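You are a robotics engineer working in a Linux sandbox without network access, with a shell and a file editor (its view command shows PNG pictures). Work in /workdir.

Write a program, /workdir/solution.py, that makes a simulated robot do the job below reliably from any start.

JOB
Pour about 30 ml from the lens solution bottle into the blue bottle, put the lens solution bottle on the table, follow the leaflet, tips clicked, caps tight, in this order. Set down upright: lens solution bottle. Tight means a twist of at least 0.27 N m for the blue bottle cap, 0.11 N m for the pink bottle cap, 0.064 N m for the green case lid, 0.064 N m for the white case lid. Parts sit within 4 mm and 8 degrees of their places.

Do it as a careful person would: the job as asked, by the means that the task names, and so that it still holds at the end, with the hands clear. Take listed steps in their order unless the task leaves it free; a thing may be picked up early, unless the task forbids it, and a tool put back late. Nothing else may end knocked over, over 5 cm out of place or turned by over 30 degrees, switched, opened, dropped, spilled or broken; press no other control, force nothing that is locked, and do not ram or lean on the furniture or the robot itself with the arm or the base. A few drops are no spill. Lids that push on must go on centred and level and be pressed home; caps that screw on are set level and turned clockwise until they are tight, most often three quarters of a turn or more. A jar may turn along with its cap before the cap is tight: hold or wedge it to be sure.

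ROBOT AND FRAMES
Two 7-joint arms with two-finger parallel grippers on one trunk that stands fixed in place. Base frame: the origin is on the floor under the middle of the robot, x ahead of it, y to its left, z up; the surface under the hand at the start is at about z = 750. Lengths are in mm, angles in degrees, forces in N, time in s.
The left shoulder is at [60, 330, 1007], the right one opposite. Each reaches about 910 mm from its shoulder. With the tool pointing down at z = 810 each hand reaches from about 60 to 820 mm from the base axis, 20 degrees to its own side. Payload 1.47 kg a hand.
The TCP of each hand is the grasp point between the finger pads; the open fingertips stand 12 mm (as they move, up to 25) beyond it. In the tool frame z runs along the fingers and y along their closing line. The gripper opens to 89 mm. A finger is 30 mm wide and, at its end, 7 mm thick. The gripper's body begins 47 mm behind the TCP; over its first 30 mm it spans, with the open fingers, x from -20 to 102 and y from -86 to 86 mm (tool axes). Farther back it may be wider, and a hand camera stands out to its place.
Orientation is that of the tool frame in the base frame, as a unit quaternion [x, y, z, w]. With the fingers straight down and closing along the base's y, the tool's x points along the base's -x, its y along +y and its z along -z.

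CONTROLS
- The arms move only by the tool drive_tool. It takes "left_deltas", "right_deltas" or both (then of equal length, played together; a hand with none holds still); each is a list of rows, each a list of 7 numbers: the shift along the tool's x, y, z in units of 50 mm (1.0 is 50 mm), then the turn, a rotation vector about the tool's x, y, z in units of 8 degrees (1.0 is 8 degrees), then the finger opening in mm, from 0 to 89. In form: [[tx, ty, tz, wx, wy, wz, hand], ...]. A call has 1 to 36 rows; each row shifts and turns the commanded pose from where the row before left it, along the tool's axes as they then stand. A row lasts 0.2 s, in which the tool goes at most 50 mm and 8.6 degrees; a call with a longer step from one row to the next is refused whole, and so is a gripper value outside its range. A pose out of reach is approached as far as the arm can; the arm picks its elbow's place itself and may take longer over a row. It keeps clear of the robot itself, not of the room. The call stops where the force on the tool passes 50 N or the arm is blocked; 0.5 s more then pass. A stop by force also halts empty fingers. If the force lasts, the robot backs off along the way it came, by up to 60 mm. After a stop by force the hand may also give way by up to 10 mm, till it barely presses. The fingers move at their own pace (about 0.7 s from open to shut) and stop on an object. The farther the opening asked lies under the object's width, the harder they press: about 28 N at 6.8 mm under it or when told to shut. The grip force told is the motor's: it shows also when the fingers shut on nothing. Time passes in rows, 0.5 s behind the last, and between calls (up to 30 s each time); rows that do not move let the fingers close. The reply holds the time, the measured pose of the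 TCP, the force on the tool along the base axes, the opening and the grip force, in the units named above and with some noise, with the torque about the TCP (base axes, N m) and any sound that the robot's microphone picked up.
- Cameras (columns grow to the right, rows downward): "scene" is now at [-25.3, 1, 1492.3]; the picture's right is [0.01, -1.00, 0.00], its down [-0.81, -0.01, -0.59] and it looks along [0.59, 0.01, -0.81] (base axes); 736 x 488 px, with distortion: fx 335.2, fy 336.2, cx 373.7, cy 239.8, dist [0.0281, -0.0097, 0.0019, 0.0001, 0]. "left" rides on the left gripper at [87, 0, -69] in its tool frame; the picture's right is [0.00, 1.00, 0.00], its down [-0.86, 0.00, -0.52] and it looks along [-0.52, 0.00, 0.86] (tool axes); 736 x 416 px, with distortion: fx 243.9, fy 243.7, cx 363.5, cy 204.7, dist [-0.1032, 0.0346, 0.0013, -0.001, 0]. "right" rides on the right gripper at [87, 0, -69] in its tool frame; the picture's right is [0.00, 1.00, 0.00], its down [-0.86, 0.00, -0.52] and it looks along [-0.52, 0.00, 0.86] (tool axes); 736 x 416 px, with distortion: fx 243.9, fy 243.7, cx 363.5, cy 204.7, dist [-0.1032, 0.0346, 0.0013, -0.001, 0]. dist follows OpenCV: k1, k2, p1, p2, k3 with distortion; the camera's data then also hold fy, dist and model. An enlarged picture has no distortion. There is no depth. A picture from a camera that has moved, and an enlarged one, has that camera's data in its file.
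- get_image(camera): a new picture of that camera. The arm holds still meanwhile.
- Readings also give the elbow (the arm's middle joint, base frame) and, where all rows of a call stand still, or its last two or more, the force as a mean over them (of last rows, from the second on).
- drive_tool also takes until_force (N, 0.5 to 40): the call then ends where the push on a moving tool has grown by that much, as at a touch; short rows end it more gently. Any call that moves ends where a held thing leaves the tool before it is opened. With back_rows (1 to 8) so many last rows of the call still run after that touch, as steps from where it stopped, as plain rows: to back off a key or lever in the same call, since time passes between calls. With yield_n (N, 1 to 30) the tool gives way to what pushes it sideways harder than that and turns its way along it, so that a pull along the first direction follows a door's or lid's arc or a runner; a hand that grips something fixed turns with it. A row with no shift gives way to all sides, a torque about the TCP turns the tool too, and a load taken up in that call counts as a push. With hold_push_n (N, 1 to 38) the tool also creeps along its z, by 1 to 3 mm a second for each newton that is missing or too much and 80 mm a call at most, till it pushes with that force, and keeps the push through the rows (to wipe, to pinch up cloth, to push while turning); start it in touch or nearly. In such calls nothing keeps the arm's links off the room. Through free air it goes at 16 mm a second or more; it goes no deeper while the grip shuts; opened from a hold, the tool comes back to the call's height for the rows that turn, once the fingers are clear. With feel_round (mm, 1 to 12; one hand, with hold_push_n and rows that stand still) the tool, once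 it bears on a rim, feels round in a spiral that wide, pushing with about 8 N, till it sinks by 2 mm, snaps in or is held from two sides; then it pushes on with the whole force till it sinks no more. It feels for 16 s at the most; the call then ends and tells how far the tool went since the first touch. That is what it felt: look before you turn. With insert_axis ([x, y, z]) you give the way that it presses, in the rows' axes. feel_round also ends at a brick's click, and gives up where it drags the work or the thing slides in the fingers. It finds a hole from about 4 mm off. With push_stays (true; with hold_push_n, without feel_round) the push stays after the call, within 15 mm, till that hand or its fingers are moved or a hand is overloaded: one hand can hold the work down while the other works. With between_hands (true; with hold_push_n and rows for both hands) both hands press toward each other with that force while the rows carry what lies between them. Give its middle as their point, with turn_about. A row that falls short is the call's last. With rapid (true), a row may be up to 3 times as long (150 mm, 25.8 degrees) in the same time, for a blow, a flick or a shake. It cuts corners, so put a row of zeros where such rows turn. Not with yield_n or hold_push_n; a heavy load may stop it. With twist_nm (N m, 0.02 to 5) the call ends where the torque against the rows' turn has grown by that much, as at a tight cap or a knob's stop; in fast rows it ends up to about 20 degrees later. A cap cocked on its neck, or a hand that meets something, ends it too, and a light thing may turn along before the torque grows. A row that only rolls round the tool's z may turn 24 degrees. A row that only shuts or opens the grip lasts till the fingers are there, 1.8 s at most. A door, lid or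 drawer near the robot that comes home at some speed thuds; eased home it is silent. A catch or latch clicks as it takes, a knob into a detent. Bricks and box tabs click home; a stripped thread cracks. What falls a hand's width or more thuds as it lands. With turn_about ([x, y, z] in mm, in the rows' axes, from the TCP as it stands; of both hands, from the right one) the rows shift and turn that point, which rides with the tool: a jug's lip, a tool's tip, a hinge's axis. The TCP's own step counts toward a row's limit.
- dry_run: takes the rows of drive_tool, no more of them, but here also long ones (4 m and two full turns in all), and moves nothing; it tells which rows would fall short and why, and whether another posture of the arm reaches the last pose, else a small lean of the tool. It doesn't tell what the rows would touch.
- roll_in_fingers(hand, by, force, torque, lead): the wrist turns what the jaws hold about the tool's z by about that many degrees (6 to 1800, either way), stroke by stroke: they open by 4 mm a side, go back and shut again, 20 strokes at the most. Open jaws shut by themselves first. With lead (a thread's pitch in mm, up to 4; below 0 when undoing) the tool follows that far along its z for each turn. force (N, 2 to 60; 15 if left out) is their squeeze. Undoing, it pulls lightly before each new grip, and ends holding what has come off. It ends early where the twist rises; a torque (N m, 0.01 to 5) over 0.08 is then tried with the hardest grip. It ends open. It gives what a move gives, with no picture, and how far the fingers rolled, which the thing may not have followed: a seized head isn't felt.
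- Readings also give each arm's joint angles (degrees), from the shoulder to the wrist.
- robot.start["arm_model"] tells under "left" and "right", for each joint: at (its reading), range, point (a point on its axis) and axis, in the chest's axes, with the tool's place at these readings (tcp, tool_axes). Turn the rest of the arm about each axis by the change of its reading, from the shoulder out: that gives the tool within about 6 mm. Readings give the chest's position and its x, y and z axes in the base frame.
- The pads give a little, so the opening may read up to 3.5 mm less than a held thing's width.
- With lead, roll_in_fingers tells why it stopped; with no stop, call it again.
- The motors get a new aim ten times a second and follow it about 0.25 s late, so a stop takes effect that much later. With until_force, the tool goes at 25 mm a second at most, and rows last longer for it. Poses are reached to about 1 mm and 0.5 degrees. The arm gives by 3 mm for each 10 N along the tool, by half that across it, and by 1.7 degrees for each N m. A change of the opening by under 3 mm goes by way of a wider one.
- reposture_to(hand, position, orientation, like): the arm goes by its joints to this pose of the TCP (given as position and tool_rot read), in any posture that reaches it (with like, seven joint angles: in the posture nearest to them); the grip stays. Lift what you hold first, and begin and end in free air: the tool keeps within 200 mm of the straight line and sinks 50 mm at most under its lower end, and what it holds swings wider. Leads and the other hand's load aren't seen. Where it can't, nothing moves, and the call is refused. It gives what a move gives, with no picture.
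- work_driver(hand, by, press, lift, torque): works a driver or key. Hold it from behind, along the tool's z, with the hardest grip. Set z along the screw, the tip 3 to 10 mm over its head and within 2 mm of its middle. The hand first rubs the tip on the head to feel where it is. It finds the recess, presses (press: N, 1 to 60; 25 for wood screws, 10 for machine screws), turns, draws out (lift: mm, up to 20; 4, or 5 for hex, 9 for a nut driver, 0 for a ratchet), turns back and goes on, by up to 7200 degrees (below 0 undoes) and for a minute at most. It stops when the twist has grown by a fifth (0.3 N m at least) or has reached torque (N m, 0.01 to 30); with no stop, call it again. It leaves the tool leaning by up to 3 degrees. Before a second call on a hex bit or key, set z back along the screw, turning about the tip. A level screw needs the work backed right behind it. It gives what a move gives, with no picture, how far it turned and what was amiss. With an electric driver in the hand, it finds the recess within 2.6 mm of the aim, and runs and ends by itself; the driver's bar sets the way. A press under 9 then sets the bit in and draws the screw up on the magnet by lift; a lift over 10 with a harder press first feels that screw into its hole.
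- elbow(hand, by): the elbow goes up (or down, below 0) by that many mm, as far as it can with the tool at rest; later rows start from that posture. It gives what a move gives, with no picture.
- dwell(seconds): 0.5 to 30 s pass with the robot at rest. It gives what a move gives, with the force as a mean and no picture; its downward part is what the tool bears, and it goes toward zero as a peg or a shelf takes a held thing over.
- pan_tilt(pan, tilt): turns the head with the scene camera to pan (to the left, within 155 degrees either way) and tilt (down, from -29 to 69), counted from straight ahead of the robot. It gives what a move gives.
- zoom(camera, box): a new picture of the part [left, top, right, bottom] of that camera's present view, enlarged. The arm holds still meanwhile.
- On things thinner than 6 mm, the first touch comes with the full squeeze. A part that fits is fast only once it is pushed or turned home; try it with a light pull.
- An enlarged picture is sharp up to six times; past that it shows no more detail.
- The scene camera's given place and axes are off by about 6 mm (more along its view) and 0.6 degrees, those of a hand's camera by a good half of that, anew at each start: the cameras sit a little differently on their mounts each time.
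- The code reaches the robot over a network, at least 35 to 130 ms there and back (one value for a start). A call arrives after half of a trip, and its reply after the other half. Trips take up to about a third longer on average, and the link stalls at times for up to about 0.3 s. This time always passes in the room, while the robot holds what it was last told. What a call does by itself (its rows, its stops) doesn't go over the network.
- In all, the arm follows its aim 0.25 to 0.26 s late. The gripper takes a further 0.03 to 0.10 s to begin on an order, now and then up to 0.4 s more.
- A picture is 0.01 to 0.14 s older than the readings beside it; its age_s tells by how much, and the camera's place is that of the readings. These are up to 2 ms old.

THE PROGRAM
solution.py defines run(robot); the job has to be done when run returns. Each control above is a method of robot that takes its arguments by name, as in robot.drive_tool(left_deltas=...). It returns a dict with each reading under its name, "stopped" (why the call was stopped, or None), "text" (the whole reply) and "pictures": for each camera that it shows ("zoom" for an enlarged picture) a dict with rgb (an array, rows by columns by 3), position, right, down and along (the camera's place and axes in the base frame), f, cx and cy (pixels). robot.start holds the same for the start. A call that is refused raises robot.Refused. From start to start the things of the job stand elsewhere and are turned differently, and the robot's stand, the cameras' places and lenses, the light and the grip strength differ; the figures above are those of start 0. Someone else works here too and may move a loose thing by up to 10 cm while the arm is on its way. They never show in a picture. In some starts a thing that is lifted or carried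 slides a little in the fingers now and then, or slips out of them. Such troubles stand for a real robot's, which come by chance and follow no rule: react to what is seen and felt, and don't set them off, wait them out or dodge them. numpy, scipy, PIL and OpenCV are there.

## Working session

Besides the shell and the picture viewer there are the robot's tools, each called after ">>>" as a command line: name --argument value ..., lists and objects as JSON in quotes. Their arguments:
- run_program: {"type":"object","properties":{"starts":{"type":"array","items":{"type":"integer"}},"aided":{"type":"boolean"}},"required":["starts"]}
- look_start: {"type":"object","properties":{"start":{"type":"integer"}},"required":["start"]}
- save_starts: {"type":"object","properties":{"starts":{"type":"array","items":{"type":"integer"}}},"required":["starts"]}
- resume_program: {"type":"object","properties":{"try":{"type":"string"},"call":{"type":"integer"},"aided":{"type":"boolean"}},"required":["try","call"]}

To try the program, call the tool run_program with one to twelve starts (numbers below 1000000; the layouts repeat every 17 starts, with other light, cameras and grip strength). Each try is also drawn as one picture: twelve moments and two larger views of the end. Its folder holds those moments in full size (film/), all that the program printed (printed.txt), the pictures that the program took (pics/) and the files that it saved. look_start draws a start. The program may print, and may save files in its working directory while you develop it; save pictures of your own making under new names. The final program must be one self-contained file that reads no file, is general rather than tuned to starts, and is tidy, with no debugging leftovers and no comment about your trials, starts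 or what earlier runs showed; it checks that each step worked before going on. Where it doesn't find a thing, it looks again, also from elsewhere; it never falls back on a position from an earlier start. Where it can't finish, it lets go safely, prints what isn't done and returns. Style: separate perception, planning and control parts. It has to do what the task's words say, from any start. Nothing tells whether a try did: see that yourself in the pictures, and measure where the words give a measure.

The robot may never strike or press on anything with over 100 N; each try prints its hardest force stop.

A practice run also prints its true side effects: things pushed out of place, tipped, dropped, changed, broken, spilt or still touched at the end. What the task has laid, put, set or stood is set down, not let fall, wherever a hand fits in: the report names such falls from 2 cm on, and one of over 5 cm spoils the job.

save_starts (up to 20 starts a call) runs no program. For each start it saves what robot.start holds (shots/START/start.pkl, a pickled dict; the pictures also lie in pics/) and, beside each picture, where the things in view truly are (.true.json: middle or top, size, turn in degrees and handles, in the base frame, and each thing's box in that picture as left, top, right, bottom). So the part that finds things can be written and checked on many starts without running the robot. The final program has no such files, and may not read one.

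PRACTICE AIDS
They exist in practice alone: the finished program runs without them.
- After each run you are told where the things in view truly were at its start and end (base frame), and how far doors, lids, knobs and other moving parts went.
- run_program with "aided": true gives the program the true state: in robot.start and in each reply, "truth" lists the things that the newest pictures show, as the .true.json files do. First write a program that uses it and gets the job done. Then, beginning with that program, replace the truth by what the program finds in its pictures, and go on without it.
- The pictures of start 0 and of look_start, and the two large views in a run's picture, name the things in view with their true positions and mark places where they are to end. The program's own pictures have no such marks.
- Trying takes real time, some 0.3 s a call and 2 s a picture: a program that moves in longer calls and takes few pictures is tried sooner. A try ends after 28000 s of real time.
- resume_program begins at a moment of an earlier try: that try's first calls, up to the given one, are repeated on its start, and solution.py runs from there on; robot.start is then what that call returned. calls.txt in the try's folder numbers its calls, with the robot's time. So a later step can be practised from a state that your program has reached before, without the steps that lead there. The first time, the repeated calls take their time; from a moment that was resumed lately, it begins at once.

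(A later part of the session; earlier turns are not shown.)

```bash
cd /workdir && cat src/a_geometry.py src/a_parts.py
```

```text
"""Fill the blue travel bottle and put the travel lens set together.

Lengths are in mm and angles in degrees, in the robot's base frame.
The file has four parts: geometry, perception, planning and control.
"""
import copy
import functools
import itertools
import math
from dataclasses import dataclass, field, replace

import cv2
import numpy as np
from scipy import ndimage
from scipy.spatial import distance
from scipy.spatial.transform import Rotation

# =============================================================================
# Geometry: frames, the hand and the parts
# =============================================================================

UP = np.array([0.0, 0.0, 1.0])
TOOL_DOWN = np.diag([1.0, -1.0, -1.0])
SHOULDER = {"left": np.array([60.0, 330.0, 1007.0]), "right": np.array([60.0, -330.0, 1007.0])}
SIDE = {"left": 1.0, "right": -1.0}
CAMERA_PLACE = np.array([87.0, 0.0, -69.0])
CAMERA_SIGHT = np.array([-0.517, 0.0, 0.856])
CAMERA_TILT = 31.0
OPEN = 89.0


def vec(*values):
    return np.array(values, float)


def unit(v):
    return v / np.maximum(np.linalg.norm(v, axis=-1, keepdims=True), 1e-9)


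def rot_z(angle):
    c, s = math.cos(math.radians(angle)), math.sin(math.radians(angle))
    return np.array([[c, -s, 0.0], [s, c, 0.0], [0.0, 0.0, 1.0]])


def rot_y(angle):
    c, s = math.cos(math.radians(angle)), math.sin(math.radians(angle))
    return np.array([[c, 0.0, s], [0.0, 1.0, 0.0], [-s, 0.0, c]])


def rot_about(rotation_vector):
    return Rotation.from_rotvec(rotation_vector, degrees=True).as_matrix()


def turn_between(first, second):
    """Rotation vector, in the axes of the first frame, that takes it to the second."""
    return Rotation.from_matrix(first.T @ second).as_rotvec(degrees=True)


def bearing(angle):
    return rot_z(angle)[:, 0]


def azimuth(v):
    return math.degrees(math.atan2(v[1], v[0]))


def wrap(angle, about=0.0):
    return (angle - about + 180.0) % 360.0 - 180.0 + about


def at_height(point, z):
    return vec(point[0], point[1], z)


def flat_distance(a, b):
    return math.hypot(a[0] - b[0], a[1] - b[1])


@dataclass(frozen=True)
class Pose:
    """A pose of the TCP with the fingers' closing line level.

    heading: azimuth of the side of the hand that carries the camera.
    tilt: how far the fingers swing from straight down toward that side.
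    """
    p: np.ndarray
    heading: float
    tilt: float = 0.0

    @property
    def R(self):
        return rot_z(self.heading) @ rot_y(-self.tilt) @ TOOL_DOWN

    def shifted(self, shift):
        return replace(self, p=self.p + shift)

    def raised(self, rise):
        return self.shifted(rise * UP)

    def at_height(self, z):
        return replace(self, p=at_height(self.p, z))

    def backed(self, length):
        return self.shifted(-length * self.R[:, 2])

    def turned(self, angle):
        return replace(self, heading=self.heading + angle)

    def toward(self, other, share):
        return Pose(self.p + share * (other.p - self.p),
                    self.heading + share * (other.heading - self.heading),
                    self.tilt + share * (other.tilt - self.tilt))


def pose_with(tool_point, place, heading, tilt=0.0):
    """The pose that puts a point given in the tool frame at a place."""
    return Pose(place - Pose(place, heading, tilt).R @ tool_point, heading, tilt)


def pose_looking_at(place, length, heading, tilt=CAMERA_TILT):
    """The pose that has a place in the middle of the hand's picture; by default seen from straight above."""
    return pose_with(CAMERA_PLACE + length * CAMERA_SIGHT, place, heading, tilt)


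def finger_reach(width):
    """How far the fingertips stand beyond the TCP at this opening."""
    return math.sqrt(55.0 ** 2 - (width / 2 - 9.0) ** 2) - 29.9


@functools.lru_cache(maxsize=None)
def hand_spheres(width):
    """Centres in the tool frame and radii of spheres that fill the hand and wrist."""
    tip, half = finger_reach(width), width / 2
    joint = vec(0, half + 13, tip - 45)
    knee = joint + vec(0, 32 - 0.107 * width, -18 - 0.19 * width)
    one_side = [(x, half + 3.75, tip - back, 3.75) for x in (-11.25, -4, 4, 11.25) for back in (3.75, 11, 19, 27, 36)]
    one_side += [(x, half + 9, tip - back, 5) for x in (-3, 3) for back in (14, 22, 30, 38)]
    one_side += [(*(joint + share * (knee - joint)), 9) for share in (0, 0.33, 0.67, 1)]
    one_side += [(*(knee + share * (vec(0, 42, -85) - knee)), 9) for share in (0.33, 0.67)]
    one_side += [(x, y, -55, 8) for x in (-14, 14) for y in (8, 25, 41)]
    one_side += [(x, 36, z, 14) for x in (-10, 10) for z in (-70, -90)]
    one_side += [(0, 12, -70, 23), (0, 20, -100, 29), (0, 14, -130, 35)]
    middle = [(0, 0, -165, 42), (0, 0, -200, 48), (0, 0, -245, 55),
              (-45, 0, -92, 16), (-45, 0, -110, 16), (91, 0, -84, 19), (70, 0, -100, 8), (50, 0, -115, 8)]
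    spheres = np.array(one_side + [(x, -y, z, r) for x, y, z, r in one_side] + middle, float)
    return spheres[:, :3], spheres[:, 3]


def circle(radius, z, x=0.0, y=0.0, count=48):
    angles = np.linspace(0, 2 * np.pi, count, endpoint=False)
    return np.column_stack([x + radius * np.cos(angles), y + radius * np.sin(angles), np.full(count, z)])


def rounded_box(length, width, corner, z, y=0.0):
    outline = circle(corner, z) @ rot_z(3.75).T
    return outline + np.sign(outline) * (length / 2 - corner, width / 2 - corner, 0) + (0, y, 0)


def turned(*profile, x=0.0):
    """A convex solid of revolution, given as (radius, height) pairs."""
    return np.vstack([circle(radius, z, x) for radius, z in profile])


@dataclass(frozen=True, eq=False)
class Shape:
    """A part in its own frame: origin in the middle of its foot, z along its axis.

    solids: the corners of convex pieces that make up its silhouette.
    marks: closed lines on top, each with the paint inside it (None: the part's own).
    columns: upright cylinders (x, y, radius, top) that cover it.
    rests: other ways in which it can lie, each as (tilt, height of its middle).
    """
    solids: tuple
    height: float
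    radius: float
    columns: tuple
    marks: tuple = ()
    rests: tuple = ()
    round: bool = True

    def surface(self):
        """Points spread over the sides."""
        rings = [solid.reshape(-1, 48, 3)[:, ::3] for solid in self.solids]
        return np.vstack([np.linspace(low, high, 2 + int((high[0, 2] - low[0, 2]) / 14)).reshape(-1, 3)
                          for stack in rings for low, high in zip(stack, stack[1:])])


WELLS = {"blue": vec(-38, 22, 4), "pink": vec(38, 22, 4)}
SLOT = vec(0, -27, 21)
CUPS = {"green": vec(-19, 0, 0), "white": vec(19, 0, 0)}
BOARD_THICKNESS = 8.0
LEAFLET_LEAN = 25.0
LEAFLET_HEIGHT = 265.0

BOARD = Shape((rounded_box(330, 640, 12, 0),), 0.0, 360.0, (), round=False)
LEAFLET_FOOT = Shape((), 0.0, 210.0, (), round=False)
CADDY = Shape(
    solids=(np.vstack([rounded_box(136, 100, 14, z) for z in (0, 28)]),), height=28.0, radius=68.0,
    columns=tuple((x, y, 27, 28) for x in (-44, -15, 15, 44) for y in (-26, 0, 26)), round=False)
CASE = Shape(
    solids=(np.vstack([rounded_box(68, 28, 8, z) for z in (0, 6)]),
            *(turned((12.5, 6), (12.5, 18), x=cup[0]) for cup in CUPS.values())),
    height=18.0, radius=34.0, round=False,
    columns=((-19, 0, 12.5, 18), (19, 0, 12.5, 18), (-20, 0, 16.5, 6), (0, 0, 15, 6), (20, 0, 16.5, 6)),
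    marks=((circle(12.5, 18, -19), "green"), (circle(9.65, 18, -19), "green cup"),
           (circle(12.5, 18, 19), "white"), (circle(9.65, 18, 19), "white cup")))
BOTTLE = Shape(
    solids=(turned((16, 0), (18, 2.6), (18, 52), (15.8, 58), (12, 62)), turned((12, 62), (12, 76))),
    height=76.0, radius=18.0, columns=((0, 0, 18, 60), (0, 0, 13.5, 76)), rests=((90, 18),))
TIP = Shape(
    solids=(turned((7.5, 0), (9.9, 2.7), (9.9, 7.4)), turned((12, 7.4), (12, 9.3)),
            turned((5.9, 9.3), (5.9, 17), (3.8, 21), (2, 23.6), (0.8, 24))),
    height=24.0, radius=12.0, columns=((0, 0, 12, 10), (0, 0, 6, 24)), rests=((124, 8.5), (70, 12.5)))
CAP = Shape((turned((16.6, 0), (16.6, 32.3), (15.3, 34)),), 34.0, 16.0, ((0, 0, 16.6, 34),), rests=((90, 16.5), (180, 17)))
LID = Shape((turned((15.5, 0), (15.5, 12), (14.6, 13)),), 13.0, 15.5, ((0, 0, 15.5, 13),),
            marks=((circle(15.4, 12.4), None),), rests=((90, 15.5), (180, 6.5)))
LENS_BOTTLE = Shape(
    solids=(turned((31, 0), (33.5, 3), (33.5, 113), (30, 122), (22, 129), (11, 132)), turned((11, 132), (11, 157))),
    height=157.0, radius=33.5, columns=((0, 0, 34, 128), (0, 0, 14, 157)))


@dataclass(frozen=True)
class Seat:
    """Where a part's foot belongs on another part, how deep it goes in, and the push that takes it there."""
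    base: str
    place: np.ndarray
    depth: float
    push: float


SEATS = {"case": Seat("caddy", SLOT, 7.0, 6.0)}
for colour, well in WELLS.items():
    SEATS[f"{colour} bottle"] = Seat("caddy", well, 24.0, 7.0)
    SEATS[f"{colour} tip"] = Seat(f"{colour} bottle", 69.0 * UP, 7.0, 16.0)
    SEATS[f"{colour} cap"] = Seat(f"{colour} tip", -2.0 * UP, 26.0, 3.0)
for colour, cup in CUPS.items():
    SEATS[f"{colour} lid"] = Seat("case", cup + 11.5 * UP, 6.5, 3.0)


def caddy_with(seated):
    """The caddy's shape with the marks that it shows: hollows, or the tops of the parts that fill them."""
    marks = [(circle(18, 60, *well[:2]), colour) if f"{colour} bottle" in seated else (circle(18.7, 28, *well[:2]), "hollow")
             for colour, well in WELLS.items()]
    if "case" in seated:
        marks += [(circle(14, 41, cup[0], SLOT[1]), colour) for colour, cup in CUPS.items()]
    else:
        marks += [(rounded_box(69.2, 29.2, 0.3, 28, SLOT[1]), "hollow")]
    return replace(CADDY, marks=tuple(marks))


PARTS = {
    "caddy": (caddy_with(()), "dark"), "case": (CASE, "green"), "lens bottle": (LENS_BOTTLE, "clear"),
    "blue cap": (CAP, "blue"), "pink cap": (CAP, "pink"),
    "blue tip": (TIP, "blue"), "pink tip": (TIP, "pink"),
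    "green lid": (LID, "green"), "white lid": (LID, "white"),
    "blue bottle": (BOTTLE, "blue"), "pink bottle": (BOTTLE, "pink"),
}


@dataclass(frozen=True, eq=False)
class Thing:
    """A part at a pose.

    match: how much of its outline a picture bore out.
    sunk: the height up to which its seat hides it.
    """
    name: str
    shape: Shape
    paint: str
    p: np.ndarray
    R: np.ndarray = field(default_factory=lambda: np.eye(3))
    match: float = 0.0
    sunk: float = 0.0

    @staticmethod
    def named(name, p, R=np.eye(3)):
        return Thing(name, *PARTS[name], np.array(p, float), R)

    @property
    def yaw(self):
        return azimuth(self.R[:, 0])

    @property
    def lean(self):
        return math.degrees(math.acos(np.clip(self.R[2, 2], -1, 1)))

    @property
    def fallen(self):
        return self.lean > 20

    @property
    def lowest(self):
        return self.at(self.shape.surface)[:, 2].min()

    @property
    def middle(self):
        return self.at(self.shape.height / 2 * UP)

    @property
    def top(self):
        return self.at(self.shape.height * UP)

    @property
    def columns(self):
        """Upright cylinders (x, y, radius, top) that cover it where it is."""
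        if self.lean < 8:
            return [(*self.at(vec(x, y, top / 2))[:2], radius, self.p[2] + top) for x, y, radius, top in self.shape.columns]
        top, radius = self.at(self.shape.surface)[:, 2].max(), self.shape.radius
        return [(*self.at(share * self.shape.height * UP)[:2], radius, top) for share in (0.15, 0.5, 0.85)]

    def at(self, local):
        return self.p + local @ self.R.T

    def moved(self, shift, turn=(0, 0, 0)):
        """Shifted, and turned about its middle by a rotation vector."""
        spin = rot_about(turn)
        return replace(self, p=self.middle + shift + spin @ (self.p - self.middle), R=spin @ self.R)

    def carried(self, p, R):
        """From a frame's own coordinates into those in which that frame has this pose."""
        return replace(self, p=p + R @ self.p, R=R @ self.R)

    def seen_from(self, p, R):
        return replace(self, p=R.T @ (self.p - p), R=R.T @ self.R)
```

```bash
cd /workdir && cat src/b_fit.py src/b_level.py
```

```text
# =============================================================================
# Perception: pictures, and models fitted to their edges
# =============================================================================

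# Weights of red, green and blue (the board being 1, 1, 1) that make a paint's step about 1.
PAINTS = {
    "blue": vec(-1.0, -1.0, 2.0), "pink": vec(1.8, -3.0, 1.2), "green": vec(-1.5, 2.5, -1.0),
    "white": vec(0, 0, 3.0), "clear": vec(-0.5, 0, 4.5), "pale": vec(0, 0, 1.5),
    "dark": vec(-0.8, -0.8, -0.6), "hollow": vec(-2.0, -2.0, -2.0),
    "white cup": vec(-1.0, -1.0, -1.0), "green cup": vec(0, -4.0, 0),
}


@dataclass
class Camera:
    """What is known of a hand's camera: its colour cast and how it sits off its given place."""
    board_colour: np.ndarray = field(default_factory=lambda: np.ones(3))
    shift: np.ndarray = field(default_factory=lambda: np.zeros(3))
    twist: np.ndarray = field(default_factory=lambda: np.zeros(3))


class View:
    """A picture with its camera. Pixels that show the robot or a given thing count as unknown."""

    def __init__(self, picture, camera, spheres=None):
        self.rgb, self.camera = picture["rgb"], camera
        self.given_eye = np.array(picture["position"], float)
        self.given_axes = np.array([picture[key] for key in ("right", "down", "along")], float)
        self.focal = vec(picture["f"], picture.get("fy", picture["f"]))
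        self.centre = vec(picture["cx"], picture["cy"])
        self.distortion = np.array(picture.get("dist", np.zeros(5)), float)
        self.hidden = np.zeros(self.rgb.shape[:2], np.uint8)
        self.channels = {}
        if spheres is not None:
            self.hide_spheres(*spheres)

    @property
    def eye(self):
        return self.given_eye + self.camera.shift @ self.given_axes

    @property
    def axes(self):
        return rot_about(self.camera.twist).T @ self.given_axes

    def project(self, points):
        local = (points - self.eye) @ self.axes.T
        x, y = np.moveaxis(local[..., :2] / np.maximum(local[..., 2:], 1e-3), -1, 0)
        if self.distortion.any():
            k1, k2, p1, p2, k3 = self.distortion
            r2 = np.minimum(x * x + y * y, 9.0)
            gain = 1 + r2 * (k1 + r2 * (k2 + r2 * k3))
            x, y = (x * gain + 2 * p1 * x * y + p2 * (r2 + 2 * x * x),
                    y * gain + 2 * p2 * x * y + p1 * (r2 + 2 * y * y))
        return np.clip(np.stack([x, y], -1) * self.focal + self.centre, -9999, 9999).astype(np.float32)

    def pixel_size(self, point):
        return float(self.axes[2] @ (point - self.eye)) / self.focal[0]

    def hide_spheres(self, centres, radii):
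        height, width = self.hidden.shape
        pixels = np.mgrid[1.5:height:4, 1.5:width:4][::-1].transpose(1, 2, 0)
        matrix = np.array([[self.focal[0], 0, self.centre[0]], [0, self.focal[1], self.centre[1]], [0, 0, 1]])
        flat = cv2.undistortPoints(pixels.reshape(-1, 1, 2), matrix, self.distortion)[:, 0]
        rays = unit(np.column_stack([flat, np.ones(len(flat))])) @ self.axes
        offsets = centres - self.eye
        distances = np.linalg.norm(offsets, axis=1)
        outside = distances > radii + 12
        margin = 1.5 if self.camera.shift.any() else 6.0
        limits = np.sqrt(distances[outside] ** 2 - (radii[outside] + margin) ** 2)
        covered = (rays @ offsets[outside].T > limits).any(axis=1).reshape(pixels.shape[:2])
        self.hidden |= cv2.resize(covered.astype(np.uint8), (width, height), interpolation=cv2.INTER_NEAREST)

    def without(self, things, margin=2.0):
        other = copy.copy(self)
        other.hidden, other.channels = self.hidden.copy(), {}
        for thing in things:
            size = self.pixel_size(thing.middle)
            if size * self.focal[0] > thing.shape.height:
                for solid in thing.shape.solids:
                    hull = cv2.convexHull(self.project(thing.at(solid))).astype(np.int32)
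                    cv2.fillConvexPoly(other.hidden, hull, 1)
                    cv2.polylines(other.hidden, [hull], True, 1, max(1, int(2 * margin / size)))
        return other

    def sample(self, points, paint=None):
        """The colours, or one paint's strength, seen at points (a 2D array of them); NaN where unknown."""
        if paint not in self.channels:
            image = cv2.GaussianBlur(self.rgb.astype(np.float32), (0, 0), 0.7) / self.camera.board_colour
            if paint in ("blue", "pink", "green"):
                image /= 0.15 + image.mean(axis=2, keepdims=True)
            image = (image @ PAINTS[paint] if paint in PAINTS else image).astype(np.float32)
            image[self.hidden > 0] = np.nan
            self.channels[paint] = image
        return cv2.remap(self.channels[paint], self.project(points), None, cv2.INTER_LINEAR,
                         borderMode=cv2.BORDER_CONSTANT, borderValue=(np.nan,) * 3)

    def alignment(self, points, normals):
        """How well the picture's lines, of whatever colour, run square to the normals at points: from -1 to 1."""
        if "lines" not in self.channels:
            image = np.log(self.rgb.astype(np.float32) + 20)
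            dx, dy = (ndimage.gaussian_filter(image, (0.8, 0.8, 0), order) for order in ((0, 1, 0), (1, 0, 0)))
            xx, yy, xy = (ndimage.gaussian_filter(np.sum(a * b, axis=2), 1.2) for a, b in ((dx, dx), (dy, dy), (dx, dy)))
            self.channels["lines"] = np.dstack([xx - yy, 2 * xy]) / (xx + yy + 3e-4)[..., None]
        pixels = self.project(points)
        x, y = np.moveaxis(unit(self.project(points + 0.3 * np.cross(normals, unit(points - self.eye))) - pixels), -1, 0)
        lines = cv2.remap(self.channels["lines"], pixels, None, cv2.INTER_LINEAR)
        return lines[..., 0] * (y * y - x * x) - lines[..., 1] * 2 * x * y


def points_along(loop, eye, spacing):
    """Evenly spaced points on a convex loop, with outward normals square to the line of sight."""
    sides = np.roll(loop, -1, axis=0) - loop
    lengths = np.linalg.norm(np.cross(sides, unit(loop - eye)), axis=1) + 1e-9
    ends = np.cumsum(lengths)
    count = max(8, round(ends[-1] / spacing))
    stations = (np.arange(count) + 0.5) * ends[-1] / count
    index = np.searchsorted(ends, stations)
    points = loop[index] + sides[index] * (1 - (ends[index] - stations) / lengths[index])[:, None]
    normals = unit(np.cross(sides[index], points - eye))
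    return points, normals * np.sign(np.sum(normals * (points - loop.mean(axis=0)), axis=1))[:, None]


def silhouette(solids, eye, spacing):
    """Points and normals on the outline of a union of convex solids."""
    along = unit(np.vstack(solids).mean(axis=0) - eye)
    across = np.linalg.svd(along[None])[2][1:]

    def flat(points):
        return ((points - eye) @ across.T / ((points - eye) @ along)[:, None] * 1000).astype(np.float32)

    loops = [solid[cv2.convexHull(flat(solid), returnPoints=False)[:, 0]] for solid in solids]
    found = []
    for loop in loops:
        points, normals = points_along(loop, eye, spacing)
        keep = np.ones(len(points), bool)
        for other in loops:
            if other is not loop:
                hull = flat(other)
                keep &= [cv2.pointPolygonTest(hull, (float(u), float(v)), False) < 0 for u, v in flat(points + normals)]
        found.append((points[keep], normals[keep]))
    return np.vstack([points for points, _ in found]), np.vstack([normals for _, normals in found])


def edges_of(thing, view, density=1.0):
    """The edges that a thing would show: (points, outward normals, paint inside)."""
    shape, eye = thing.shape, view.eye
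    spacing = shape.radius / 14 / density
    if shape is LEAFLET_FOOT:
        points = thing.at(np.linspace((0, -205, 0), (0, 205, 0), 42))
        return [(points, np.tile(-thing.R[:, 0], (len(points), 1)), thing.paint)]
    edges = []
    if shape is not CASE and (thing.paint != "white" or thing.lean > 45):
        points, normals = silhouette([thing.at(solid) for solid in shape.solids], eye, spacing)
        keep = (points - thing.p) @ thing.R[:, 2] > (shape.height if thing.name == "caddy" else thing.sunk) - 1
        edges.append((points[keep], normals[keep], thing.paint))
    if thing.lean <= 45:
        for loop, paint in shape.marks:
            if paint or thing.paint == "white":
                edges.append((*points_along(thing.at(loop), eye, min(spacing, 2.5 / density)), paint or "white"))
    return [edge for edge in edges if len(edge[0])]


def square_grid(reach, step):
    line = np.arange(-math.floor(reach / step), math.floor(reach / step) + 1) * step
    grid = np.array([(x, y, 0.0) for x in line for y in line])
    return grid[np.linalg.norm(grid, axis=1) <= reach]


def search(guesses, views, reach, step):
    """The guess and the level shift at which the edges stand out most."""
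    shifts = square_grid(reach, step)
    best, best_score = guesses[0], -np.inf
    for guess in guesses:
        total, seen, count = np.zeros(len(shifts)), np.zeros(len(shifts)), 0
        for view in views:
            gap = max(0.8 * step, 1.2 * view.pixel_size(guess.middle))
            for points, normals, paint in edges_of(guess, view, 0.5):
                placed = points + shifts[:, None]
                steps = view.sample(placed - gap * normals, paint) - view.sample(placed + gap * normals, paint)
                total += np.nansum(np.clip(steps, -0.2, 0.6), axis=1)
                seen += np.isfinite(steps).sum(axis=1)
                count += len(points)
        scores = total / (seen + 0.25 * count + 1)
        if scores.max() > best_score:
            best, best_score = guess.moved(shifts[scores.argmax()]), scores.max()
    return replace(best, match=best_score / 0.48)


def measure_edges(thing, view, reach):
    """Points and normals of the edges in view, how far out each really lies, and how clear it is."""
    pixel = view.pixel_size(thing.middle)
    step = max(0.5 * pixel, 0.1)
    half = max(2, round(max(0.35, 1.3 * pixel) / step))
    span = math.ceil(max(reach, 2 * pixel) / step) + half + 1
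    offsets = np.arange(-span, span + 1) * step
    found = [(np.zeros((0, 3)), np.zeros((0, 3)), np.zeros(0), np.zeros(0))]
    for points, normals, paint in edges_of(thing, view):
        profiles = view.sample(points[:, None] + offsets[:, None] * normals[:, None], paint)
        known = np.isfinite(profiles).all(axis=1)
        kernel = np.concatenate([np.ones(half), [0], -np.ones(half)]) / half
        steps = ndimage.correlate1d(profiles[known], kernel, axis=1, mode="nearest")
        nearness = np.exp(-0.5 * (offsets / offsets[-1]) ** 2) * (np.abs(offsets) < offsets[-half - 1])
        peak = np.clip((steps * nearness).argmax(axis=1), 1, len(offsets) - 2)
        before, at, after = (steps[np.arange(len(peak)), peak + k] for k in (-1, 0, 1))
        fine = np.clip(0.5 * (after - before) / np.maximum(2 * at - before - after, 1e-6), -1, 1)
        found.append((points[known], normals[known], offsets[peak] + fine * step, np.clip(at / 0.3, 0, 1)))
    return [np.concatenate(column) for column in zip(*found)]


def robust_solve(jacobian, misses, weights, scale, spreads, so_far):
    """Least squares that ignores outliers and keeps each unknown within about its spread."""
    change = np.zeros(jacobian.shape[1])
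    prior = np.diag((0.5 / np.asarray(spreads, float)) ** 2)
    for _ in range(4):
        weighted = jacobian.T * weights ** 2 / (1 + ((misses - jacobian @ change) / scale) ** 2) ** 2
        change = np.linalg.solve(weighted @ jacobian + prior, weighted @ misses - prior @ so_far)
    return change


def motion_jacobian(points, normals, pivot):
    """How edges move out with a shift (mm) and a turn about a pivot (degrees)."""
    return np.hstack([normals, np.radians(np.cross(points - pivot, normals))])


def freedoms(shifts=(), turns=(), shift_spread=20.0, turn_spread=20.0):
    """Allowed motions, each a row of shift and turn that is scaled to its likely size."""
    rows = [[*(shift_spread * np.asarray(axis)), 0, 0, 0] for axis in shifts]
    return np.array(rows + [[0, 0, 0, *(turn_spread * np.asarray(axis))] for axis in turns], float)


def refine(thing, views, motions=None, reach=2.5):
    """Fits a thing's pose to the edges near its outline; by default it stays on its support."""
    if motions is None:
        motions = freedoms(np.eye(3)[:2], [] if thing.shape.round and thing.lean < 5 else [UP])
    so_far, match = np.zeros(len(motions)), 0.0
    for share in (1.0, 1.0, 0.6, 0.4, 0.4):
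        columns = zip(*(measure_edges(thing, view, share * reach) for view in views))
        points, normals, misses, weights = (np.concatenate(column) for column in columns)
        if len(points) < 10:
            return replace(thing, match=0.0)
        close = max(0.6, 0.7 * np.mean([view.pixel_size(thing.middle) for view in views]))
        match = np.mean(weights * (np.abs(misses) < close))
        jacobian = motion_jacobian(points, normals, thing.middle) @ motions.T
        change = robust_solve(jacobian, misses, weights, max(close, 0.6 * share * reach), np.ones(len(motions)), so_far)
        so_far += change
        thing = thing.moved(*(change @ motions).reshape(2, 3))
    return replace(thing, match=match)


def calibrate(camera, views, caddy):
    """Finds how a camera sits on its hand from views of the caddy; returns the caddy."""
    own = np.eye(6)[[0, 1, 2, 5]]
    spreads = [30, 30, 3, 30, 3, 3, 3, 0.4, 0.4, 0.4]
    found = [refine(search([caddy.moved(0, (0, 0, turn)) for turn in (-3, 0, 3)], [view], 12, 1.5), [view])
             for view in views]
    so_far = np.concatenate([np.zeros(4), camera.shift, camera.twist])
    for turn in range(6):
        rows, all_misses, all_weights = [], [], []
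        for view, alone in zip(views, found):
            points, normals, misses, weights = measure_edges(caddy if turn else alone, view, 1.2)
            if not turn:
                modelled = caddy.at((points - alone.p) @ alone.R)
                misses = misses + np.sum((points - modelled) * normals, axis=1)
            by_camera = motion_jacobian(points, normals, view.eye).reshape(-1, 2, 3) @ view.given_axes.T
            rows.append(np.hstack([motion_jacobian(points, normals, caddy.middle) @ own.T, -by_camera.reshape(-1, 6)]))
            all_misses.append(misses)
            all_weights.append(weights)
        change = robust_solve(np.vstack(rows), np.concatenate(all_misses), np.concatenate(all_weights),
                              0.5 if turn else 20.0, spreads, so_far)
        so_far += change
        caddy = caddy.moved(change[:3], change[3] * UP)
        camera.shift, camera.twist = so_far[4:7].copy(), so_far[7:].copy()
    return refine(caddy, views)


# =============================================================================
# Perception: the liquid in the blue bottle
# =============================================================================

LEVELS = np.arange(8.0, 54.0, 0.5)
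INNER_RADIUS, INNER_FLOOR = 16.8, 1.7


def far_wall(view, bottle):
    """The colours seen on the inside of the bottle's far wall, by level and round the wall."""
    away = azimuth(bottle.p - view.eye)
    arc = np.array([INNER_RADIUS * bearing(away + angle) for angle in np.linspace(-45, 45, 31)])
    return view.sample(bottle.p + arc + LEVELS[:, None, None] * UP)


def volume_risen_to(before, after):
    """The ml up to the level below which the far wall has changed its look; 0 if there is no such level."""
    change = np.linalg.norm(after - before * np.nanmedian(after[-20:] / before[-20:]), axis=-1)
    changed = np.nan_to_num(np.clip(np.nanmedian(change, axis=1) / 0.2, 0, 1))
    steps = sum(ndimage.correlate1d(changed, np.repeat([0.5, -0.5], span) / span, mode="nearest") for span in (4, 12))
    above = np.cumsum(changed[::-1])[::-1] / np.arange(len(changed), 0, -1)
    best = np.argmax(steps - above)
    if steps[best] < 0.24:
        return 0.0
    return math.pi * INNER_RADIUS ** 2 * (LEVELS[best] - INNER_FLOOR) / 1000
```

```bash
cd /workdir && cat src/b_survey.py
```

```text
# =============================================================================
# Perception: what stands where
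# =============================================================================

TABLE_HEIGHT = 750.0
MAP_STEP = 4.0
MAP = np.mgrid[190:870:MAP_STEP, -640:680:MAP_STEP, 0:1].transpose(1, 2, 3, 0)[:, :, 0]


@dataclass
class World:
    """The board, the leaflet behind it, the bare table top, other people's clutter and the parts last seen.

    seated: the names of the parts that sit in the caddy and go where it goes, in the order of their seating.
    attempt: how often the present step has failed, which makes the plans vary.
    """
    board: Thing
    leaflet: Thing
    on_table: np.ndarray = None
    wood: np.ndarray = None
    covered: np.ndarray = None
    clutter: list = field(default_factory=list)
    things: dict = field(default_factory=dict)
    seated: list = field(default_factory=list)
    attempt: int = 0

    @property
    def table_height(self):
        return self.board.p[2] - BOARD_THICKNESS

    def inside_board(self, points):
        """How far points lie inside the board's edge."""
        return np.min((165, 320) - np.abs((points - self.board.p) @ self.board.R)[..., :2], axis=-1)

    def off_leaflet(self, points):
        """At least how far points are from the leaflet and its stand."""
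        behind, aside, height = np.moveaxis((points - self.leaflet.p) @ self.leaflet.R, -1, 0)
        lean = math.radians(LEAFLET_LEAN)
        return np.max([height * math.sin(lean) - behind * math.cos(lean), np.abs(aside) - 230,
                       height - LEAFLET_HEIGHT, behind - 220], axis=0)

    def support(self, points, margin=0.0):
        return np.where(self.inside_board(points) > -margin, self.board.p[2], self.table_height)

    def others(self, *names):
        return [thing for name, thing in self.things.items() if name not in names]

    def room_round(self, points, *ignored):
        """How far points are from the nearest part."""
        columns = np.array([column for thing in self.others(*ignored) for column in thing.columns] + [(0, 0, 0, 0)])
        return (np.linalg.norm(points[..., None, :2] - columns[:, :2], axis=-1) - columns[:, 2]).min(axis=-1)

    def model(self, name):
        """A part as it looks now, at the origin."""
        thing = Thing.named(name, np.zeros(3))
        return replace(thing, shape=caddy_with(self.seated)) if name == "caddy" else thing

    def in_its_seat(self, name):
        seat, thing = SEATS[name], self.model(name)
        base = self.things[seat.base]
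        return replace(thing, p=base.at(seat.place), R=rot_z(base.yaw), match=1.0,
                       sunk=0.0 if thing.shape in (CAP, LID) else seat.depth)

    def update(self, thing):
        """Notes where a part is; the caddy takes its contents along."""
        self.things[thing.name] = thing
        for name in self.seated if thing.name == "caddy" else ():
            seated = self.in_its_seat(name)
            self.things[name] = replace(seated, p=at_height(seated.p, self.things[name].p[2]))
        return thing

    def note_seated(self, name, seated=True):
        if seated:
            self.things[name] = self.in_its_seat(name)
            self.seated.append(name)
        else:
            self.seated.remove(name)
            del self.things[name]
        self.things["caddy"] = replace(self.things["caddy"], shape=caddy_with(self.seated))


def board_colour(views):
    """The usual colour of the pale things that lie in front of the robot."""
    middle = MAP[(np.abs(MAP[..., 0] - 440) < 150) & (np.abs(MAP[..., 1] + 40) < 260)] + TABLE_HEIGHT * UP
    pixels = np.vstack([cv2.remap(view.rgb, view.project(middle[None]), None, cv2.INTER_NEAREST)[0] for view in views])
    pale = pixels[pixels[:, 2] > 0.5 * pixels[:, 0]]
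    return np.median(pale[pale[:, 1] > 0.6 * np.percentile(pale[:, 1], 80)], axis=0)


def find_workplace(views):
    """Finds the board, the leaflet's foot and the bare wood."""
    board = Thing("board", BOARD, "pale", vec(450, -40, TABLE_HEIGHT + BOARD_THICKNESS))
    board = search([board.moved(0, turn * UP) for turn in range(-16, 17, 4)], views[1::2], 230, 14)
    board = refine(search([board.moved(0, turn * UP) for turn in range(-3, 4)], views, 20, 3), views, reach=5)
    foot = Thing("leaflet", LEAFLET_FOOT, "pale", at_height(board.at(vec(240, 0, 0)), TABLE_HEIGHT), board.R)
    behind = [view.without([board], 8) for view in views]
    guesses = [foot.moved(vec(0, side, 0), turn * UP) for turn in range(-24, 25, 2) for side in (-100, 0, 100)]
    foot = search(guesses, behind, 72, 6)
    world = World(board, foot)
    colours = np.array([view.sample(MAP + TABLE_HEIGHT * UP) for view in views])
    tints = colours[..., 1:] / (colours[..., :1] + 0.02)
    border = np.abs(world.inside_board(MAP) + 20) < 10
    wood = np.all(np.abs(tints - np.nanmedian(tints[:, border], axis=(0, 1))) < (0.09, 0.15), axis=-1)
    wood = ndimage.binary_closing(wood.any(axis=0))
    pieces = ndimage.label(ndimage.binary_opening(wood | (world.inside_board(MAP) > -12), iterations=3))[0]
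    table = pieces == np.median(pieces[world.inside_board(MAP) > 0])
    hull = cv2.convexHull(np.argwhere(table)[:, ::-1].astype(np.int32))
    world.on_table = cv2.fillConvexPoly(np.zeros(table.shape, np.uint8), hull, 1) > 0
    world.wood = wood & world.on_table
    world.covered = ~wood & world.on_table & (np.isfinite(colours[..., 0]).sum(axis=0) > 1)
    return world


def find_clutter(world):
    """Columns over whatever stands on the table and is no part of the job; wide things count as tall."""
    ground = MAP + world.table_height * UP
    covered = world.covered & (world.inside_board(MAP) < -12) & (world.off_leaflet(ground) > 10)
    for thing in world.others():
        covered &= np.linalg.norm((MAP - thing.p)[..., :2], axis=-1) > thing.shape.radius + 0.3 * thing.shape.height + 8
    pieces, count = ndimage.label(ndimage.binary_opening(covered, iterations=2))
    depth = MAP_STEP * ndimage.distance_transform_edt(pieces)
    heights = [45.0 if depth[pieces == piece].max(initial=0) < 30 else 180.0 for piece in range(count + 1)]
    return [(*MAP[row, column, :2], 17.0, world.table_height + heights[pieces[row, column]])
            for row, column in np.argwhere(pieces) if row % 5 == 0 and column % 5 == 0]


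def likeness(colours, paint):
    """How well colours fit a paint, from 0 to 1."""
    light = colours.mean(axis=-1)
    red, green, blue = np.moveaxis(colours, -1, 0) / (light + 0.05)
    cool = np.minimum(9 * (blue - red) - 0.2, 3.5 - 4 * np.abs(blue - red) - 5 * np.abs(red + blue - 2 * green))
    tests = {
        "blue": lambda: np.minimum(4 * (blue - green) - 0.4, 6 * (green - red)),
        "pink": lambda: np.minimum(5 * (0.6 * red + 0.4 * blue - green), np.minimum(1 + 3 * (red - blue), 6 * (blue - green))),
        "green": lambda: 5 * (green - np.maximum(red, blue)),
        "dark": lambda: np.minimum(cool, 6 * (0.8 - light)),
        "white": lambda: np.minimum(cool, 5 * (light - 0.7)),
        "clear": lambda: 3 * (blue - 0.3),
    }
    return np.clip(tests[paint](), 0, 1)


def blobs(views, paint, z, radius, allowed, count):
    """The places at a height where a paint stands out most from what lies round it, and by how much."""
    layers = np.sort([likeness(view.sample(MAP + z * UP), paint) for view in views], axis=0)
    known = np.isfinite(layers).sum(axis=0)
    fused = np.nan_to_num(np.take_along_axis(layers, (np.maximum(known - 1, 0) // 3)[None], axis=0)[0])
    smooth = ndimage.gaussian_filter(fused, 0.4 * radius / MAP_STEP)
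    ring = np.round(circle((1.5 * radius + 8) / MAP_STEP, 0, count=8)[:, :2]).astype(int)
    around = np.sort([np.roll(smooth, step, axis=(0, 1)) for step in ring], axis=0)[-3]
    strength = np.where(allowed, smooth - around, 0.0)
    peaks = (strength > 0.08) & (strength == ndimage.maximum_filter(strength, int(2 * radius / MAP_STEP) + 1))
    return sorted(zip(MAP[peaks], strength[peaks]), key=lambda blob: -blob[1])[:count]


def upright_guesses(name, place, world):
    """The part standing with its coloured piece at a place, turned every way that matters."""
    thing = replace(world.model(name), p=at_height(place, world.support(place)))
    if thing.shape.round:
        return [thing]
    anchor = CUPS["green"] if thing.shape is CASE else np.zeros(3)
    return [replace(thing, p=thing.p - rot_z(yaw) @ anchor, R=rot_z(yaw)) for yaw in range(0, 360, 8)]


def lying_guesses(name, place, world):
    shape = PARTS[name][0]
    turns = [(rot_z(yaw) @ rot_y(tilt), height) for tilt, height in shape.rests
             for yaw in (range(0, 360, 15) if tilt < 180 else [0])]
    return [Thing.named(name, at_height(place, world.support(place) + height) - shape.height / 2 * R[:, 2], R)
            for R, height in turns]


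def candidates(name, views, world, allowed):
    """Likely poses of a part in wide views, each with a score."""
    shape, paint = PARTS[name]
    allowed = allowed & (world.inside_board(MAP) > (-330 if shape is LENS_BOTTLE else -150))
    radius = {"caddy": 48.0, "case": 12.0}.get(name, shape.radius)
    places = blobs(views, paint, world.board.p[2] + min(shape.height / 2, 20), radius, allowed, 6 if shape.round else 3)
    reach, step = max(10.0, 0.55 * radius, 0.2 * shape.height), 2.0 + radius / 40
    found = [(search(upright_guesses(name, place, world), views, reach, step), strength) for place, strength in places]
    if shape.rests and all(thing.match < 0.6 for thing, _ in found):
        lying = [(search(lying_guesses(name, place, world), views, reach, step), strength) for place, strength in places[:3]]
        found += [(replace(thing, match=thing.match - 0.1), strength) for thing, strength in lying]
    return [(thing.match + 0.2 * strength, thing) for thing, strength in found if thing.match > 0.3]


def find_parts(names, views, world):
    """Puts the named parts into the world where wide views show them; what is not seen stays where it was."""
    allowed = world.on_table & (world.off_leaflet(MAP + world.table_height * UP) > 10)
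    carried = world.seated if "caddy" in names else ()
    scored = [(0.55 if thing.match else 0.0, thing) for thing in world.others() if thing.name in names]
    free = allowed & (world.room_round(MAP, *names, *carried) > 4)
    for name in names:
        scored += candidates(name, views, world, free)
    missing = set(names)
    for _, thing in sorted(scored, key=lambda entry: (entry[1].name != "caddy", -entry[0])):
        ignored = (*missing, *carried) if "caddy" in missing else missing
        if thing.name in missing and world.room_round(thing.middle, *ignored) > 0.5 * min(thing.shape.radius, 18):
            missing.remove(thing.name)
            old = world.things.get(thing.name)
            in_place = old and old.match and flat_distance(old.middle, thing.middle) < 10
            if thing is not old and not (in_place and abs(old.lean - thing.lean) > 20):
                world.update(refine(thing, views, reach=4))
    for name in missing - {"caddy"}:
        world.things.pop(name, None)


def free_spots(world, near, radius, on_board, *ignored):
    """Places where a thing of this radius has room to stand, those nearest to a wished place first."""
    if on_board:
        room = world.inside_board(MAP)
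    else:
        room = MAP_STEP * ndimage.distance_transform_edt(world.wood & (world.inside_board(MAP) < 0))
    spots = MAP[::4, ::4][room[::4, ::4] > radius]
    spots = spots[world.room_round(spots, *ignored) > radius + 12]
    order = np.argsort(np.linalg.norm((spots - near)[:, :2], axis=1))
    return [at_height(spot, world.support(spot)) for spot in spots[order]]


def unobstructed(view, thing, others):
    """The view without the things that may hide a part of this one."""
    reach = np.linalg.norm(thing.middle - view.eye)
    return view.without([other for other in others if other.top[2] > thing.p[2] + 9 and other.name != "caddy"
                         and np.linalg.norm(other.top - view.eye) < reach + 0.5 * thing.shape.radius])


def locate(thing, view, reach):
    """A part close to where it is expected, fitted to a near view."""
    turns = (0,) if thing.shape.round and thing.lean < 5 else (-8, -4, 0, 4, 8) if reach > 5 else (0,)
    coarse = search([thing.moved(0, turn * UP) for turn in turns], [view], reach, 1.0 if reach < 10 else 1.5)
    return refine(coarse, [view])


def locate_loose(thing, view, reach, world):
    """As locate, for a part that may stand or lie otherwise than it seemed."""
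    found = locate(thing, view, reach)
    if found.match > 0.8 and not thing.fallen:
        return found
    kinds = {}
    for guess in upright_guesses(thing.name, thing.middle, world) + lying_guesses(thing.name, thing.middle, world):
        kinds.setdefault(round(guess.lean), []).append(guess)
    others = [refine(search(guesses, [view], reach, 1.5), [view]) for guesses in kinds.values()]
    return max([found, *others], key=lambda fit: fit.match + 0.05 * (fit is found) + 0.1 * (not fit.fallen))


def as_first_held(held, view):
    """How a part that has just been gripped appears to sit; later views of it are compared with this."""
    return refine(held, [view], freedoms(np.eye(3), np.eye(3)[:2], 0.5, 1.0))


def slid_down(held, view):
    """A held part fitted to a view by letting it slide straight down between the pads."""
    coarse = search([held.moved(-slide * UP) for slide in range(-3, 18)], [view], 0.0, 1.0)
    return refine(coarse, [view], freedoms([UP]))


def track_glass(held, view, R):
    """The held lens bottle fitted to the thin lines of its outline; it may slide and swing between the pads."""
    for step, reach, swings in ((1.0, 14.0, range(-15, 16, 3)), (0.35, 1.5, (-2, -1, 0, 1, 2))):
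        shifts, found = square_grid(reach, step) @ R.T[[0, 2, 1]], []
        for swing in swings:
            guess = held.moved(0, swing * R[:, 1])
            guess = guess.moved(held.top - guess.top)
            points, normals = silhouette([guess.at(solid) for solid in held.shape.solids], view.eye, 2.0)
            clear = (points - guess.p) @ guess.R[:, 2] > 60
            rim, rim_normals = points_along(guess.at(circle(11, held.shape.height)), view.eye, 1.0)
            scores = view.alignment(np.vstack([points[clear], rim]) + shifts[:, None],
                                    np.vstack([normals[clear], rim_normals])).mean(axis=1)
            found.append(replace(guess.moved(shifts[scores.argmax()]), match=scores.max()))
        held = max(found, key=lambda guess: guess.match)
    return held
```

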